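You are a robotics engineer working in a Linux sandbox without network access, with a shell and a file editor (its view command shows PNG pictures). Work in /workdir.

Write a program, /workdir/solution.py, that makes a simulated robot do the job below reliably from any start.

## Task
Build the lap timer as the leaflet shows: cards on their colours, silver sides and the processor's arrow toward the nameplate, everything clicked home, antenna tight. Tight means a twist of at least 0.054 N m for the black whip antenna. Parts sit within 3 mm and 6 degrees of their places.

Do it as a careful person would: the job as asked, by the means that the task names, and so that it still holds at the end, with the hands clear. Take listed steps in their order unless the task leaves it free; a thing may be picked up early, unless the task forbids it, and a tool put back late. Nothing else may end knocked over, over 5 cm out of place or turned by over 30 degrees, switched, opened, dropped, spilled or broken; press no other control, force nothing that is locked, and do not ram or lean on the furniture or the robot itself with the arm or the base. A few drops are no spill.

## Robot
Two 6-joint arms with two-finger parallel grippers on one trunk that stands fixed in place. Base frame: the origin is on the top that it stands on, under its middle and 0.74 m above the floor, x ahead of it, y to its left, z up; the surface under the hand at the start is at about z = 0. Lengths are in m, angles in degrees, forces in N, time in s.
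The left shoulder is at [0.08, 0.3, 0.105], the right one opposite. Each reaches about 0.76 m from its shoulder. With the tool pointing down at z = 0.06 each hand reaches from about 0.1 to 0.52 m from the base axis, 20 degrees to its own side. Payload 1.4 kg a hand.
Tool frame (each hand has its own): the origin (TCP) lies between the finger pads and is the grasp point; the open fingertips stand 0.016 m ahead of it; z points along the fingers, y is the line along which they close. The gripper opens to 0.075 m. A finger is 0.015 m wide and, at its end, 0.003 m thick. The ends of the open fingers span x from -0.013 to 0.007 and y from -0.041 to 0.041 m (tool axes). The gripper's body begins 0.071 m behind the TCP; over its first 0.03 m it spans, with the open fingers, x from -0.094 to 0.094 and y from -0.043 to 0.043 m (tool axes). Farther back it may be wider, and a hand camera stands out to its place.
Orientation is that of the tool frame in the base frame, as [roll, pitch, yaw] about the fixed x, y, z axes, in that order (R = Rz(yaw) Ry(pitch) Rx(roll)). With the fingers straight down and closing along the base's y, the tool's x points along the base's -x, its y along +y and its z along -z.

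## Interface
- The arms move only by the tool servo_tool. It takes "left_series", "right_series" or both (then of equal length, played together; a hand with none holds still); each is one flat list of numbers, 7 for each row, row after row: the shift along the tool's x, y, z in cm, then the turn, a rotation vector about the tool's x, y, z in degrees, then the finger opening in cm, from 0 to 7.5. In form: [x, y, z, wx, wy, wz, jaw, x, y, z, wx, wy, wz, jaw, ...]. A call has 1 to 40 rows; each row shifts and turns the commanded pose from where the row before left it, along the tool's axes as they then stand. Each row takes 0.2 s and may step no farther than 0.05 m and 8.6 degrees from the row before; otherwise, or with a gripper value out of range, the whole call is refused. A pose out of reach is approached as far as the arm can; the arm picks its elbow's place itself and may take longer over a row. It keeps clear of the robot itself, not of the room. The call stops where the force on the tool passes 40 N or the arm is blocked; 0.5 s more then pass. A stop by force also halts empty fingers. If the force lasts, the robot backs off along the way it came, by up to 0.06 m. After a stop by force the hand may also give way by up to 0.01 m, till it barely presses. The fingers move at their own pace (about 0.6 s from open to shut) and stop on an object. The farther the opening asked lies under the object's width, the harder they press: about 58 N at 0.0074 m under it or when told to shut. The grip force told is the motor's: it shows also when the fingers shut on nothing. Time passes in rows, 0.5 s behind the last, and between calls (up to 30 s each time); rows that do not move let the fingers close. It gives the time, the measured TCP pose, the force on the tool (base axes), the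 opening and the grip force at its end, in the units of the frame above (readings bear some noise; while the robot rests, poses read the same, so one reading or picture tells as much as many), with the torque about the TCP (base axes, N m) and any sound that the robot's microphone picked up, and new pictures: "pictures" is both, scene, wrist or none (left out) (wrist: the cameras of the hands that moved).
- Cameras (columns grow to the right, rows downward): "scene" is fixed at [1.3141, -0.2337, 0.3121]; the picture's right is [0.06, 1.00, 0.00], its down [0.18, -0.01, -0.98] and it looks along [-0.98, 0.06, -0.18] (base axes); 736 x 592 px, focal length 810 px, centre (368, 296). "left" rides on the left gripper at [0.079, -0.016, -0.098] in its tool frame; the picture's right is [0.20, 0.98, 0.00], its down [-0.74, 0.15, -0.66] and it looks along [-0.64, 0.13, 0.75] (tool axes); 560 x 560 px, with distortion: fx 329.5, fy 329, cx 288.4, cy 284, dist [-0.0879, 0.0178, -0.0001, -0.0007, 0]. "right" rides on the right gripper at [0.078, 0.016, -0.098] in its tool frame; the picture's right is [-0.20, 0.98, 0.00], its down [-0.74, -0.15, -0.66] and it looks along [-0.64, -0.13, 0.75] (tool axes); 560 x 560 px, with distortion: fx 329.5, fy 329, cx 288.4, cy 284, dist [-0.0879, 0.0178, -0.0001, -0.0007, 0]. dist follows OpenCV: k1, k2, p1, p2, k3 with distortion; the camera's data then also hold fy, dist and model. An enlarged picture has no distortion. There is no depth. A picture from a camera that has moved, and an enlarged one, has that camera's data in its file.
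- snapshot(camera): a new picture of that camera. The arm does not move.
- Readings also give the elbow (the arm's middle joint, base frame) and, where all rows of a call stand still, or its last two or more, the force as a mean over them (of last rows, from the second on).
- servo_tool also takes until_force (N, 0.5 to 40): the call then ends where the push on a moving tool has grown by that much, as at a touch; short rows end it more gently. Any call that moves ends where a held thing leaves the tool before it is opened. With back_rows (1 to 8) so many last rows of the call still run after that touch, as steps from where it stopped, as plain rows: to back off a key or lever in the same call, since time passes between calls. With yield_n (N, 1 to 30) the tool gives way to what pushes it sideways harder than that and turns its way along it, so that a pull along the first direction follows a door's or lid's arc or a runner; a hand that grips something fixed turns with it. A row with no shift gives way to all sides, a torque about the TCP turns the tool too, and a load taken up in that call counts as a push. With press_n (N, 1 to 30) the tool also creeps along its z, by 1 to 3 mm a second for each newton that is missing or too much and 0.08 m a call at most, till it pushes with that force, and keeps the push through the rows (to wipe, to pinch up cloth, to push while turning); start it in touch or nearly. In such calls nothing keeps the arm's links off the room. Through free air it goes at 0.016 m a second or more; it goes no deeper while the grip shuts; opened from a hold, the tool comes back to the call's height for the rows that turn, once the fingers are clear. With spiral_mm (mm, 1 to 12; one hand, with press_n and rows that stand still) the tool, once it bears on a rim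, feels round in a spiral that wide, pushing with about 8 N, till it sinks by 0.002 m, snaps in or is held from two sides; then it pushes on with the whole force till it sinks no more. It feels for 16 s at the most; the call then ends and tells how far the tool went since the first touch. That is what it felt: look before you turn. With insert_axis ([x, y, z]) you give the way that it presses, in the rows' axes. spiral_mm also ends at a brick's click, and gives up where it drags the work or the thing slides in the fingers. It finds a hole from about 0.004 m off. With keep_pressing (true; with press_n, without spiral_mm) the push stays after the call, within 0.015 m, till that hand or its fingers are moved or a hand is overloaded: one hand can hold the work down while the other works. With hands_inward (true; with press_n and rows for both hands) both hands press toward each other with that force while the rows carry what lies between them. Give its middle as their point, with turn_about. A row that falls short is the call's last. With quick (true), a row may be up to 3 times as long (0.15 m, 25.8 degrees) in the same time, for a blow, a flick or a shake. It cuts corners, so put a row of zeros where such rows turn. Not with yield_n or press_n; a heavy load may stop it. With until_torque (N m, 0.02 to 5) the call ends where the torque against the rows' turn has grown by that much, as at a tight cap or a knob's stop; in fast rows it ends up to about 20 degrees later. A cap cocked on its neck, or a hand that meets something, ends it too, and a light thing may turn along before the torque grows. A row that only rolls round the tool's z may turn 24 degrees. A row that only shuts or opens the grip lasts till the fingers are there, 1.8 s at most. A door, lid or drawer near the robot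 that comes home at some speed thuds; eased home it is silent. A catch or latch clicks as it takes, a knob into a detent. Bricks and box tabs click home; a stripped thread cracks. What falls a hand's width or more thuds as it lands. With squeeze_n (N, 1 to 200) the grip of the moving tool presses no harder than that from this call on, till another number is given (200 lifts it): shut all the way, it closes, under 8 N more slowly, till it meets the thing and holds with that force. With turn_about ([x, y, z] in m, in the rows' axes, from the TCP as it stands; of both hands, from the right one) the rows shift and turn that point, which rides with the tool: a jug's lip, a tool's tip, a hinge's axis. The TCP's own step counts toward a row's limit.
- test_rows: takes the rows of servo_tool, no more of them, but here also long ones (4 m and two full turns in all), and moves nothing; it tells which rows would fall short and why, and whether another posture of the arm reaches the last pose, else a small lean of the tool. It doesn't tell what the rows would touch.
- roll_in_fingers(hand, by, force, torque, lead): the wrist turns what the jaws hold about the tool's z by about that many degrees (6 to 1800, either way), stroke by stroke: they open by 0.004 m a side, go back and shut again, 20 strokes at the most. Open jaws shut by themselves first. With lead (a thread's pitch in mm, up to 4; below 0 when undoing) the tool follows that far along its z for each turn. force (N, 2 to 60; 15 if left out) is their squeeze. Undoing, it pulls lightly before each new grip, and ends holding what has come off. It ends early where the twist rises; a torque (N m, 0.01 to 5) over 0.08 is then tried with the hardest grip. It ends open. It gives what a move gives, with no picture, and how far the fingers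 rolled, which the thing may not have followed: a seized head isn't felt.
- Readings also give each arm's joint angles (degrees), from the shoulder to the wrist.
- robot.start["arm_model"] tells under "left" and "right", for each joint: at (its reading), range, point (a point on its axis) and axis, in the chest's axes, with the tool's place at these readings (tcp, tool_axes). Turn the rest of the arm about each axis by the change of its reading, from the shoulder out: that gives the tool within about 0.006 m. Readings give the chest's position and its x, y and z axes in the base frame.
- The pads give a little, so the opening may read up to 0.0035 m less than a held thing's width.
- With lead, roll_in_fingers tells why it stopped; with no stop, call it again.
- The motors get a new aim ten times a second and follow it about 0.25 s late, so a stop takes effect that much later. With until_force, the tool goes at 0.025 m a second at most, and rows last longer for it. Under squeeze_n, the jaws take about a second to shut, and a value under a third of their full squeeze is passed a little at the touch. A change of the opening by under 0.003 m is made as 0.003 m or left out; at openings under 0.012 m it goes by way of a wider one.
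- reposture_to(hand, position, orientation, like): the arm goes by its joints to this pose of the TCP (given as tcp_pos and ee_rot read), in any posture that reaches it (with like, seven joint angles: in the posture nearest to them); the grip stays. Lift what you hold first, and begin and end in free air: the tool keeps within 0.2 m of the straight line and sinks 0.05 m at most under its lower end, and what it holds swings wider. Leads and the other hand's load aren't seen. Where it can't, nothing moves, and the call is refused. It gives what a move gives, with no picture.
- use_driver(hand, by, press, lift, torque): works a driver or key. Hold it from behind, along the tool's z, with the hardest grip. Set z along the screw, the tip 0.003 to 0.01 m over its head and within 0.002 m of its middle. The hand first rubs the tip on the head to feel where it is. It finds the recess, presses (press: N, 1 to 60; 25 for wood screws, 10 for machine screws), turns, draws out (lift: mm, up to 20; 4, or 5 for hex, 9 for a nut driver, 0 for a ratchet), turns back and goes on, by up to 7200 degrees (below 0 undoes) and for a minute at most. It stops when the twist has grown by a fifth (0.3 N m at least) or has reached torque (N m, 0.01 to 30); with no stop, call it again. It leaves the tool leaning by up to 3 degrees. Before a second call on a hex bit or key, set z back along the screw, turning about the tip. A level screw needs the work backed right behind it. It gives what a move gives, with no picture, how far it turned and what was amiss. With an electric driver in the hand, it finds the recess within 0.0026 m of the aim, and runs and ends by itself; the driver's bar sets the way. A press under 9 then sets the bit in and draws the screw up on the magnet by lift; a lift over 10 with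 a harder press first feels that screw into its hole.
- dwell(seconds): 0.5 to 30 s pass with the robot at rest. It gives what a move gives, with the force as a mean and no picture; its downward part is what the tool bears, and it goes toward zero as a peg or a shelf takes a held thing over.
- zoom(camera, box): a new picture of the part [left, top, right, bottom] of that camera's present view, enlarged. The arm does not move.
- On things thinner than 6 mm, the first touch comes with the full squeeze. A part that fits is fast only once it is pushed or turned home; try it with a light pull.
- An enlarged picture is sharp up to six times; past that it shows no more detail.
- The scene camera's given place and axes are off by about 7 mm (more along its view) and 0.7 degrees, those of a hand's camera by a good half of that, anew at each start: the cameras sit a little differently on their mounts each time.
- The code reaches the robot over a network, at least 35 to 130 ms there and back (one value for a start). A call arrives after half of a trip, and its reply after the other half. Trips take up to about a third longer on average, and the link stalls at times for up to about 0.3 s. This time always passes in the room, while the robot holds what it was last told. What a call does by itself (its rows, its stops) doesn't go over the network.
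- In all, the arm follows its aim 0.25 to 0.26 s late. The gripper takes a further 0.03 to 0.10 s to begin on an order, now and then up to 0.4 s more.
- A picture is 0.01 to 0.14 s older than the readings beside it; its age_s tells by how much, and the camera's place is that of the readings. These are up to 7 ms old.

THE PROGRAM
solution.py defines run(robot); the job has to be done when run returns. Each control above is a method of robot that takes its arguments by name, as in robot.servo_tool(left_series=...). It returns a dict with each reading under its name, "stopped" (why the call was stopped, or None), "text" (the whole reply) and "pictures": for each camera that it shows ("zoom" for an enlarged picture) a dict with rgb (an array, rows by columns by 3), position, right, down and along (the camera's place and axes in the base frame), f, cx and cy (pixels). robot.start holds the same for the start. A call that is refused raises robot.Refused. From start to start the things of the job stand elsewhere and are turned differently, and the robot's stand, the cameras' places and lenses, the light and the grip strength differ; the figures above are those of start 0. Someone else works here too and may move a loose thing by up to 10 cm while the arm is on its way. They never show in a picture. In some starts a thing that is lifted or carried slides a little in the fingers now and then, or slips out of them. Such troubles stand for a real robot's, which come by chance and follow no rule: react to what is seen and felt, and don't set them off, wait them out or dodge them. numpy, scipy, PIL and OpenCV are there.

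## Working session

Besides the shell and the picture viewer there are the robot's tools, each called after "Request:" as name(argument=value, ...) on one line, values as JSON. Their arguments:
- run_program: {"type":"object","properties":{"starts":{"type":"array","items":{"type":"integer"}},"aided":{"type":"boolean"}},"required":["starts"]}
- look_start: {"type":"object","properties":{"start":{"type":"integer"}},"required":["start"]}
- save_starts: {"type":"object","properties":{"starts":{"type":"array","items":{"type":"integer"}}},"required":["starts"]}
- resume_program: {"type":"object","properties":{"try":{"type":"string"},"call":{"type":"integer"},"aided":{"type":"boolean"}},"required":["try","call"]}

Start 0 reads:
time_s: 0.0
left_tcp_pos: [0.3964, 0.2964, 0.1099]
left_ee_rot: [-179.7, -1.5, -179.9]
left_contact_force: [-0.4, -0.3, 0.4]
left_wrist_torque: [-0.03, 0.03, -0.02]
left_finger_gap: 0.075
left_finger_force: 0.1
left_joint angles: [0.4, 25.7, 0.0, 76.7, 79.1, 89.7, 0.5]
left_elbow: [0.195, 0.299, 0.3428]
right_tcp_pos: [0.398, -0.2969, 0.1177]
right_ee_rot: [179.7, -2.0, 179.9]
right_contact_force: [0.5, -1.7, -0.8]
right_wrist_torque: [0.03, -0.04, -0.03]
right_finger_gap: 0.075
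right_finger_force: 0.1
right_joint angles: [0.3, 26.7, 0.0, 73.5, 81.8, 89.7, 0.4]
right_elbow: [0.1991, -0.299, 0.3411]
chest position: [-0.0, 0.0002, 0.105]
chest axes: [[1.0, 0.0, 0.0], [0.0, 1.0, 0.0], [0.0, 0.0, 1.0]]
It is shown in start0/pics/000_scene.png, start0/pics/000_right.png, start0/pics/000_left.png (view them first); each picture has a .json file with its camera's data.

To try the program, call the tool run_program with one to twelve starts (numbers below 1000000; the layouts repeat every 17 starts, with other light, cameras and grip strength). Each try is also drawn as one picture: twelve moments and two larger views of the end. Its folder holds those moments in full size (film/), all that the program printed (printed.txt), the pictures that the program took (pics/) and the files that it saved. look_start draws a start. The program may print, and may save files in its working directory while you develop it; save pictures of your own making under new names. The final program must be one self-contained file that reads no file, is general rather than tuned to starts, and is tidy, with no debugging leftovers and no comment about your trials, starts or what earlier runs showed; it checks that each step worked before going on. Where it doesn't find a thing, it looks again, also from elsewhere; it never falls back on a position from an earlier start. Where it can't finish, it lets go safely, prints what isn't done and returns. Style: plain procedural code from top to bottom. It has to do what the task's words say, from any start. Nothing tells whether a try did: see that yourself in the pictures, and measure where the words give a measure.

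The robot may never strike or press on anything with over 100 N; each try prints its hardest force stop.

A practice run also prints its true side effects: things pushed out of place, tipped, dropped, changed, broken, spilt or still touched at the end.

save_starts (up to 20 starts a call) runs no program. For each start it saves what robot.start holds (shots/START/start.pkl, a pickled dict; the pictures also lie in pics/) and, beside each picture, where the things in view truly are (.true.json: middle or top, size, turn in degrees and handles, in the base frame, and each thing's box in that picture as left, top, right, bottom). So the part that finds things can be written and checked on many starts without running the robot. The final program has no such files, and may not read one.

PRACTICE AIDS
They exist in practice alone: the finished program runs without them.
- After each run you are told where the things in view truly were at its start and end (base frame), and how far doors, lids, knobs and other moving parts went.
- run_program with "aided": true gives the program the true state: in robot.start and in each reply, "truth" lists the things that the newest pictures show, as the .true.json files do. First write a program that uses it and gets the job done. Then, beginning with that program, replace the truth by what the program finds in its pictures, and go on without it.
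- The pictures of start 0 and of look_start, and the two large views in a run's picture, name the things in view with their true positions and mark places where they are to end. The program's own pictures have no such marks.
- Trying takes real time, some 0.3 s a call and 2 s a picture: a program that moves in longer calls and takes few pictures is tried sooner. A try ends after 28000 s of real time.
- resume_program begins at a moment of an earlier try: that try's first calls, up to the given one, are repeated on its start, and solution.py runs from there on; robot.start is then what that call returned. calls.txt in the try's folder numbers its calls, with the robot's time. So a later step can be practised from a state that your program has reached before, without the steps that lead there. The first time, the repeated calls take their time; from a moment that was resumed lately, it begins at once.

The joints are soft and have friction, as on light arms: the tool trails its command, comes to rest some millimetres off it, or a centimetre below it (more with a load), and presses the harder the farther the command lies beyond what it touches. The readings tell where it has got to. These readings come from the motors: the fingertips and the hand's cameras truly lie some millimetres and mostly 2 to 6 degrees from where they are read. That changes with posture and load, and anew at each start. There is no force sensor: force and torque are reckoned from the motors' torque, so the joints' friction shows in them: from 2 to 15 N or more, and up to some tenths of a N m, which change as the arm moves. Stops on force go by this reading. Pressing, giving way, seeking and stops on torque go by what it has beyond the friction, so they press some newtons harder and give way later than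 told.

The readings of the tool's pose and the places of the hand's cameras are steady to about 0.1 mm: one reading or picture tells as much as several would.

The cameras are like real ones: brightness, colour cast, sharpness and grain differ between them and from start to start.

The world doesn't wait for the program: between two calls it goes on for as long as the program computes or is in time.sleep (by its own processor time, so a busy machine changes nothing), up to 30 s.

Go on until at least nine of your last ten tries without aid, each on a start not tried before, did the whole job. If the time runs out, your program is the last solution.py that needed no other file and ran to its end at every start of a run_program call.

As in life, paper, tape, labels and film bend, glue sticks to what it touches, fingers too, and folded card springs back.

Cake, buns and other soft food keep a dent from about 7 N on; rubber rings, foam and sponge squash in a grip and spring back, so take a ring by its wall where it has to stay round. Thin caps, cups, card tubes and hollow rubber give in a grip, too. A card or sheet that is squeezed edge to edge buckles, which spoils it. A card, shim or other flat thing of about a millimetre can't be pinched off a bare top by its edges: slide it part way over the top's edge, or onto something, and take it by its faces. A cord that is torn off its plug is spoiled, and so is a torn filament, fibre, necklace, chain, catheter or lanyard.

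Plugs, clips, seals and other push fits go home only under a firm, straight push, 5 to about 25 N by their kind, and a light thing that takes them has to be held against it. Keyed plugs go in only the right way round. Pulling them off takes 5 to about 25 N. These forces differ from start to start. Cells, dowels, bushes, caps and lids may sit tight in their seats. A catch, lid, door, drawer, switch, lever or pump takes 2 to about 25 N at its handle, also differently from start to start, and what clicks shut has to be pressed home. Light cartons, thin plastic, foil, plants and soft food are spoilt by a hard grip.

```bash
cd /workdir; ls -laR . | head -50; cat start0/pics/*.json; nproc; free -g; python3 -c "import cv2, scipy, numpy, sys; print(cv2.__version__, scipy.__version__, numpy.__version__, sys.version)"
```

```text
.:
total 16
drwxr-xr-x  4 agent agent 4096 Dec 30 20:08 .
drwxr-xr-x 22 root  root  4096 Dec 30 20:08 ..
drwxr-xr-x  2 agent agent 4096 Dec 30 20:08 pics
drwxr-xr-x  3 agent agent 4096 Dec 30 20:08 start0

./pics:
total 8
drwxr-xr-x 2 agent agent 4096 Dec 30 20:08 .
drwxr-xr-x 4 agent agent 4096 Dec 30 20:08 ..

./start0:
total 12
drwxr-xr-x 3 agent agent 4096 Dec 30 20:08 .
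drwxr-xr-x 4 agent agent 4096 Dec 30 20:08 ..
drwxr-xr-x 2 agent agent 4096 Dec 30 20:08 pics

./start0/pics:
total 1420
drwxr-xr-x 2 agent agent   4096 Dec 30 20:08 .
drwxr-xr-x 3 agent agent   4096 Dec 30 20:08 ..
-rw-r--r-- 1 agent agent    277 Jan  1  1970 000_left.json
-rw-r--r-- 1 agent agent 420904 Jan  1  1970 000_left.png
-rw-r--r-- 1 agent agent    280 Jan  1  1970 000_right.json
-rw-r--r-- 1 agent agent 414524 Jan  1  1970 000_right.png
-rw-r--r-- 1 agent agent    198 Jan  1  1970 000_scene.json
-rw-r--r-- 1 agent agent 592761 Jan  1  1970 000_scene.png
{"position": [0.321, 0.2803, 0.2108], "right": [-0.2034, 0.9791, 0.0001], "down": [0.7553, 0.1569, 0.6364], "along": [0.6231, 0.1295, -0.7714], "f": 329.5, "cx": 288.4, "cy": 284.0, "fy": 329.0, "dist": [-0.0879, 0.0178, -0.0001, -0.0007, 0], "model": "radial", "age_s": 0.032}{"position": [0.3236, -0.2813, 0.219], "right": [0.2051, 0.9787, -0.0024], "down": [0.7609, -0.1579, 0.6294], "along": [0.6156, -0.1309, -0.7771], "f": 329.5, "cx": 288.4, "cy": 284.0, "fy": 329.0, "dist": [-0.0879, 0.0178, -0.0001, -0.0007, 0], "model": "radial", "age_s": 0.053}{"position": [1.3141, -0.2337, 0.3121], "right": [0.0648, 0.9979, 0.0], "down": [0.1758, -0.0114, -0.9844], "along": [-0.9823, 0.0637, -0.1761], "f": 809.9, "cx": 368.0, "cy": 296.0, "age_s": 0.027}2
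               total        used        free      shared  buff/cache   available
Mem:               3           0           3           0           0           3
Swap:              0           0           0
4.12.0 1.16.1 2.3.5 3.13.15 (main, Aug  5 2026, 12:25:43) [GCC 15.3.0]
```

View /workdir/start0/pics/000_scene.png

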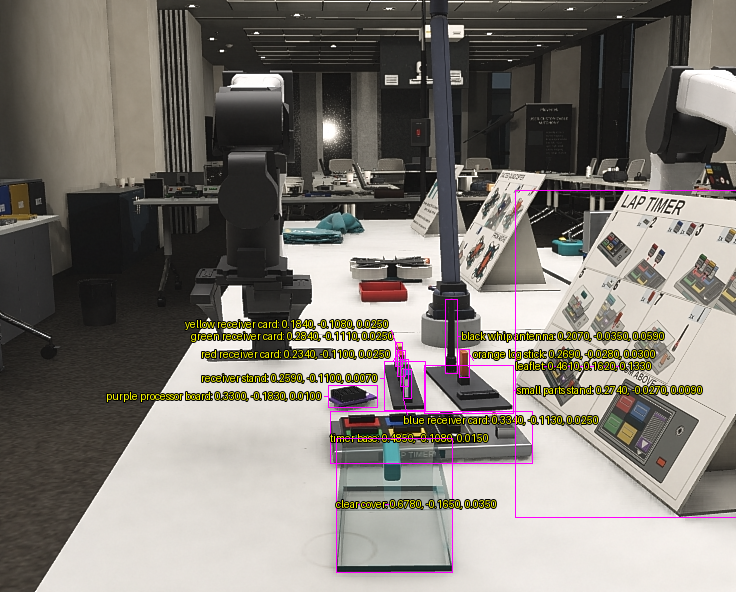

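View /workdir/start0/pics/000_right.png

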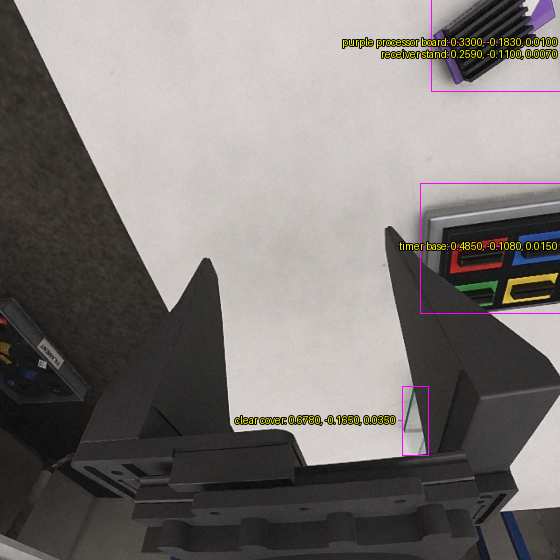

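View /workdir/start0/pics/000_left.png

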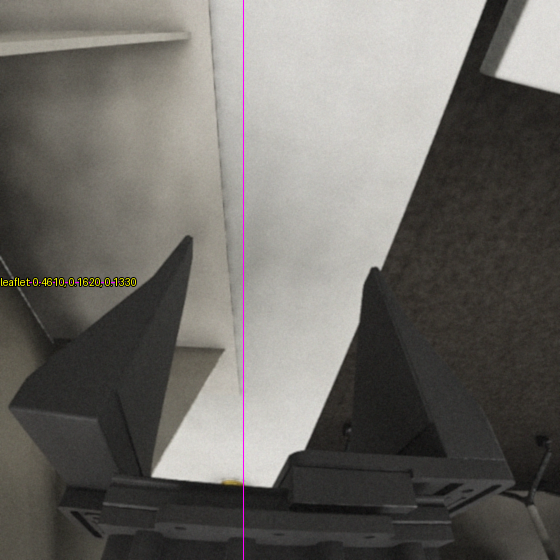

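Request:
save_starts(starts=[0,1,2,3,4,5,6,7,8,9,10,11,12,13,14,15,16])

```text
shots/0: start.pkl, pics/000_scene.true.json, pics/000_right.true.json, pics/000_left.true.json
shots/1: start.pkl, pics/000_scene.true.json, pics/000_right.true.json, pics/000_left.true.json
shots/2: start.pkl, pics/000_scene.true.json, pics/000_right.true.json, pics/000_left.true.json
shots/3: start.pkl, pics/000_scene.true.json, pics/000_right.true.json, pics/000_left.true.json
shots/4: start.pkl, pics/000_scene.true.json, pics/000_right.true.json, pics/000_left.true.json
shots/5: start.pkl, pics/000_scene.true.json, pics/000_right.true.json, pics/000_left.true.json
shots/6: start.pkl, pics/000_scene.true.json, pics/000_right.true.json, pics/000_left.true.json
shots/7: start.pkl, pics/000_scene.true.json, pics/000_right.true.json, pics/000_left.true.json
shots/8: start.pkl, pics/000_scene.true.json, pics/000_right.true.json, pics/000_left.true.json
shots/9: start.pkl, pics/000_scene.true.json, pics/000_right.true.json, pics/000_left.true.json
shots/10: start.pkl, pics/000_scene.true.json, pics/000_right.true.json, pics/000_left.true.json
shots/11: start.pkl, pics/000_scene.true.json, pics/000_right.true.json, pics/000_left.true.json
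shots/12: start.pkl, pics/000_scene.true.json, pics/000_right.true.json, pics/000_left.true.json
shots/13: start.pkl, pics/000_scene.true.json, pics/000_right.true.json, pics/000_left.true.json
shots/14: start.pkl, pics/000_scene.true.json, pics/000_right.true.json, pics/000_left.true.json
shots/15: start.pkl, pics/000_scene.true.json, pics/000_right.true.json, pics/000_left.true.json
shots/16: start.pkl, pics/000_scene.true.json, pics/000_right.true.json, pics/000_left.true.json
```

Request:
look_start(start=1)

```text
time_s: 0.0
left_tcp_pos: [0.3969, 0.2971, 0.112]
left_ee_rot: [-179.8, -1.2, -179.9]
left_contact_force: [0.0, -0.2, -0.2]
left_wrist_torque: [-0.03, 0.02, -0.01]
left_finger_gap: 0.075
left_finger_force: 0.1
left_joint angles: [0.4, 25.6, 0.0, 76.3, 79.3, 89.8, 0.4]
left_elbow: [0.1939, 0.2991, 0.3429]
right_tcp_pos: [0.396, -0.2965, 0.1195]
right_ee_rot: [179.7, -2.4, 180.0]
right_contact_force: [0.2, -0.6, 0.2]
right_wrist_torque: [0.03, 0.01, 0.0]
right_finger_gap: 0.075
right_finger_force: 0.1
right_joint angles: [0.4, 26.6, 0.0, 73.3, 82.5, 89.7, 0.4]
right_elbow: [0.1979, -0.299, 0.3409]
chest position: [0.0001, -0.0002, 0.105]
chest axes: [[1.0, 0.0, 0.0], [0.0, 1.0, 0.0], [0.0, 0.0, 1.0]]
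pictures: runs/002_start1/pics/000_scene.png, runs/002_start1/pics/000_right.png, runs/002_start1/pics/000_left.png
```

```bash
cd /workdir; ls -R shots/0; cat shots/0/pics/000_scene.true.json; echo; cat shots/0/pics/000_right.true.json; python3 -c "
import pickle
s=pickle.load(open('shots/0/start.pkl','rb'))
for k,v in s.items():
    if k=='pictures':
        for c,p in v.items():
            print(c,{a:(b if a!='rgb' else b.shape) for a,b in p.items()})
    else: print(k,':',v)
"
```

```text
shots/0:
pics
start.pkl

shots/0/pics:
000_left.json
000_left.png
000_left.true.json
000_right.json
000_right.png
000_right.true.json
000_scene.json
000_scene.png
000_scene.true.json
{"time_s": 0.0, "things": [{"name": "timer base", "centre": [0.485, -0.108, 0.015], "size": [0.21, 0.1, 0.03], "yaw": 91.0, "tilt": 0, "foot_top_z": [0.0, 0.03], "box": [330, 411, 532, 463]}, {"name": "red receiver card", "centre": [0.234, -0.11, 0.025], "size": [0.028, 0.008, 0.036], "yaw": -2.0, "tilt": 0, "foot_top_z": [0.007, 0.043], "box": [397, 350, 405, 376]}, {"name": "blue receiver card", "centre": [0.334, -0.113, 0.025], "size": [0.028, 0.008, 0.036], "yaw": -2.0, "tilt": 0, "foot_top_z": [0.007, 0.043], "box": [403, 369, 411, 398]}, {"name": "green receiver card", "centre": [0.284, -0.111, 0.025], "size": [0.028, 0.008, 0.036], "yaw": -2.0, "tilt": 0, "foot_top_z": [0.007, 0.043], "box": [400, 359, 408, 386]}, {"name": "yellow receiver card", "centre": [0.184, -0.108, 0.025], "size": [0.028, 0.008, 0.036], "yaw": -2.0, "tilt": 0, "foot_top_z": [0.007, 0.043], "box": [395, 342, 402, 366]}, {"name": "purple processor board", "centre": [0.33, -0.183, 0.01], "size": [0.03, 0.056, 0.02], "yaw": -152.0, "tilt": 0, "foot_top_z": [0.0, 0.02], "box": [328, 385, 377, 407]}, {"name": "clear cover", "centre":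 [0.678, -0.165, 0.035], "size": [0.15, 0.088, 0.07], "yaw": 176.0, "tilt": 0, "foot_top_z": [0.0, 0.07], "box": [336, 438, 452, 572]}, {"name": "orange log stick", "centre": [0.269, -0.028, 0.03], "size": [0.018, 0.009, 0.045], "yaw": 6.0, "tilt": 0, "foot_top_z": [0.007, 0.052], "box": [459, 349, 469, 377]}, {"name": "black whip antenna", "centre": [0.207, -0.035, 0.059], "size": [0.016, 0.016, 0.106], "yaw": 96.0, "tilt": 0, "foot_top_z": [0.006, 0.112], "box": [445, 299, 457, 373]}, {"name": "leaflet", "centre": [0.461, 0.162, 0.133], "size": [0.42, 0.193, 0.265], "yaw": 6.0, "tilt": 0, "foot_top_z": [0.0, 0.265], "box": [515, 190, 736, 517]}, {"name": "receiver stand", "centre": [0.259, -0.11, 0.007], "size": [0.2, 0.04, 0.013], "yaw": -2.0, "tilt": 0, "foot_top_z": [0.0, 0.013], "box": [384, 361, 425, 410]}, {"name": "small parts stand", "centre": [0.274, -0.027, 0.009], "size": [0.2, 0.066, 0.018], "yaw": 6.0, "tilt": 0, "foot_top_z": [0.0, 0.018], "box": [424, 365, 513, 413]}]}
{"time_s": 0.0, "things": [{"name": "timer base", "centre": [0.485, -0.108, 0.015], "size": [0.21, 0.1, 0.03], "yaw": 91.0, "tilt": 0, "foot_top_z": [0.0, 0.03], "box": [420, 183, 588, 313]}, {"name": "red receiver card", "centre": [0.234, -0.11, 0.025], "size": [0.028, 0.008, 0.036], "yaw": -2.0, "tilt": 0, "foot_top_z": [0.007, 0.043]}, {"name": "blue receiver card", "centre": [0.334, -0.113, 0.025], "size": [0.028, 0.008, 0.036], "yaw": -2.0, "tilt": 0, "foot_top_z": [0.007, 0.043]}, {"name": "green receiver card", "centre": [0.284, -0.111, 0.025], "size": [0.028, 0.008, 0.036], "yaw": -2.0, "tilt": 0, "foot_top_z": [0.007, 0.043]}, {"name": "yellow receiver card", "centre": [0.184, -0.108, 0.025], "size": [0.028, 0.008, 0.036], "yaw": -2.0, "tilt": 0, "foot_top_z": [0.007, 0.043]}, {"name":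 "purple processor board", "centre": [0.33, -0.183, 0.01], "size": [0.03, 0.056, 0.02], "yaw": -152.0, "tilt": 0, "foot_top_z": [0.0, 0.02], "box": [431, -12, 561, 91]}, {"name": "clear cover", "centre": [0.678, -0.165, 0.035], "size": [0.15, 0.088, 0.07], "yaw": 176.0, "tilt": 0, "foot_top_z": [0.0, 0.07], "box": [402, 386, 428, 455]}, {"name": "orange log stick", "centre": [0.269, -0.028, 0.03], "size": [0.018, 0.009, 0.045], "yaw": 6.0, "tilt": 0, "foot_top_z": [0.007, 0.052]}, {"name": "black whip antenna", "centre": [0.207, -0.035, 0.059], "size": [0.016, 0.016, 0.106], "yaw": 96.0, "tilt": 0, "foot_top_z": [0.006, 0.112]}, {"name": "leaflet", "centre": [0.461, 0.162, 0.133], "size": [0.42, 0.193, 0.265], "yaw": 6.0, "tilt": 0, "foot_top_z": [0.0, 0.265]}, {"name": "receiver stand", "centre": [0.259, -0.11, 0.007], "size": [0.2, 0.04, 0.013], "yaw": -2.0, "tilt": 0, "foot_top_z": [0.0, 0.013], "box": [563, 24, 581, 73]}, {"name": "small parts stand", "centre": [0.274, -0.027, 0.009], "size": [0.2, 0.066, 0.018], "yaw": 6.0, "tilt": 0, "foot_top_z": [0.0, 0.018]}]}stopped : None
text : time_s: 0.0
left_tcp_pos: [0.3964, 0.2964, 0.1099]
left_ee_rot: [-179.7, -1.5, -179.9]
left_contact_force: [-0.4, -0.3, 0.4]
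left_wrist_torque: [-0.03, 0.03, -0.02]
left_finger_gap: 0.075
left_finger_force: 0.1
left_joint angles: [0.4, 25.7, 0.0, 76.7, 79.1, 89.7, 0.5]
left_elbow: [0.195, 0.299, 0.3428]
right_tcp_pos: [0.398, -0.2969, 0.1177]
right_ee_rot: [179.7, -2.0, 179.9]
right_contact_force: [0.5, -1.7, -0.8]
right_wrist_torque: [0.03, -0.04, -0.03]
right_finger_gap: 0.075
right_finger_force: 0.1
right_joint angles: [0.3, 26.7, 0.0, 73.5, 81.8, 89.7, 0.4]
right_elbow: [0.1991, -0.299, 0.3411]
chest position: [-0.0, 0.0002, 0.105]
chest axes: [[1.0, 0.0, 0.0], [0.0, 1.0, 0.0], [0.0, 0.0, 1.0]]
time_s : 0.0
left_tcp_pos : [0.3964, 0.2964, 0.1099]
left_ee_rot : [-179.7, -1.5, -179.9]
left_contact_force : [-0.4, -0.3, 0.4]
left_wrist_torque : [-0.03, 0.03, -0.02]
left_finger_gap : 0.075
left_finger_force : 0.1
left_joint angles : [0.4, 25.7, 0.0, 76.7, 79.1, 89.7, 0.5]
left_elbow : [0.195, 0.299, 0.3428]
right_tcp_pos : [0.398, -0.2969, 0.1177]
right_ee_rot : [179.7, -2.0, 179.9]
right_contact_force : [0.5, -1.7, -0.8]
right_wrist_torque : [0.03, -0.04, -0.03]
right_finger_gap : 0.075
right_finger_force : 0.1
right_joint angles : [0.3, 26.7, 0.0, 73.5, 81.8, 89.7, 0.4]
right_elbow : [0.1991, -0.299, 0.3411]
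chest position : [-0.0, 0.0002, 0.105]
chest axes : [[1.0, 0.0, 0.0], [0.0, 1.0, 0.0], [0.0, 0.0, 1.0]]
scene {'position': array([ 1.3141, -0.2337,  0.3121]), 'right': array([0.0648, 0.9979, 0.    ]), 'down': array([ 0.1758, -0.0114, -0.9844]), 'along': array([-0.9823,  0.0637, -0.1761]), 'f': 809.9, 'cx': 368.0, 'cy': 296.0, 'age_s': 0.027, 'rgb': (592, 736, 3)}
right {'position': array([ 0.3236, -0.2813,  0.219 ]), 'right': array([ 0.2051,  0.9787, -0.0024]), 'down': array([ 0.7609, -0.1579,  0.6294]), 'along': array([ 0.6156, -0.1309, -0.7771]), 'f': 329.5, 'cx': 288.4, 'cy': 284.0, 'fy': 329.0, 'dist': array([-0.0879,  0.0178, -0.0001, -0.0007,  0.    ]), 'model': 'radial', 'age_s': 0.053, 'rgb': (560, 560, 3)}
left {'position': array([0.321 , 0.2803, 0.2108]), 'right': array([-2.034e-01,  9.791e-01,  1.000e-04]), 'down': array([0.7553, 0.1569, 0.6364]), 'along': array([ 0.6231,  0.1295, -0.7714]), 'f': 329.5, 'cx': 288.4, 'cy': 284.0, 'fy': 329.0, 'dist': array([-0.0879,  0.0178, -0.0001, -0.0007,  0.    ]), 'model': 'radial', 'age_s': 0.032, 'rgb': (560, 560, 3)}
arm_model : {'left': {'at': [0.4, 25.72, 0.0, 76.65, 79.14, 89.69, 0.48], 'range': [[-148.0, 173.0], [-88.0, 118.0], [0.0, 0.0], [2.0, 175.0], [-88.0, 88.0], [2.0, 178.0], [-118.0, 118.0]], 'point': [[0.06, 0.3, -0.0409], [0.08, 0.2998, 0.0], [0.08, 0.2998, 0.0], [0.1946, 0.299, 0.2379], [0.4467, 0.2973, 0.244], [0.4843, 0.297, 0.169], [0.4438, 0.2971, 0.1347]], 'axis': [[0.0, 0.0, -1.0], [0.007, 1.0, 0.0], [0.0, 0.0, 0.0], [0.007, 1.0, 0.0], [0.007, 1.0, 0.0], [0.9996, -0.007, -0.0263], [0.0264, 0.0052, 0.9996]], 'slides': [False, False, False, False, False, False, False], 'tcp': [0.3964, 0.2964, 0.0049], 'tool_axes': [[-0.9997, -0.0013, 0.0264], [-0.0014, 1.0, -0.0052], [-0.0264, -0.0052, -0.9996]]}, 'right':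 {'at': [0.34, 26.72, 0.0, 73.53, 81.79, 89.7, 0.42], 'range': [[-148.0, 173.0], [-88.0, 118.0], [0.0, 0.0], [2.0, 175.0], [-88.0, 88.0], [2.0, 178.0], [-118.0, 118.0]], 'point': [[0.06, -0.3, -0.0409], [0.08, -0.2999, 0.0], [0.08, -0.2999, 0.0], [0.1987, -0.2992, 0.2358], [0.4505, -0.2977, 0.2513], [0.4873, -0.2975, 0.1759], [0.4466, -0.2975, 0.142]], 'axis': [[0.0, 0.0, 1.0], [-0.0059, 1.0, 0.0], [0.0, 0.0, 0.0], [-0.0059, 1.0, 0.0], [-0.0059, 1.0, 0.0], [-0.9993, -0.0059, 0.0357], [-0.0357, 0.0051, -0.9994]], 'slides': [False, False, False, False, False, False, False], 'tcp': [0.3979, -0.2968, 0.0127], 'tool_axes': [[-0.9994, 0.0014, 0.0357], [0.0016, 1.0, 0.005], [-0.0357, 0.0051, -0.9994]]}}
```

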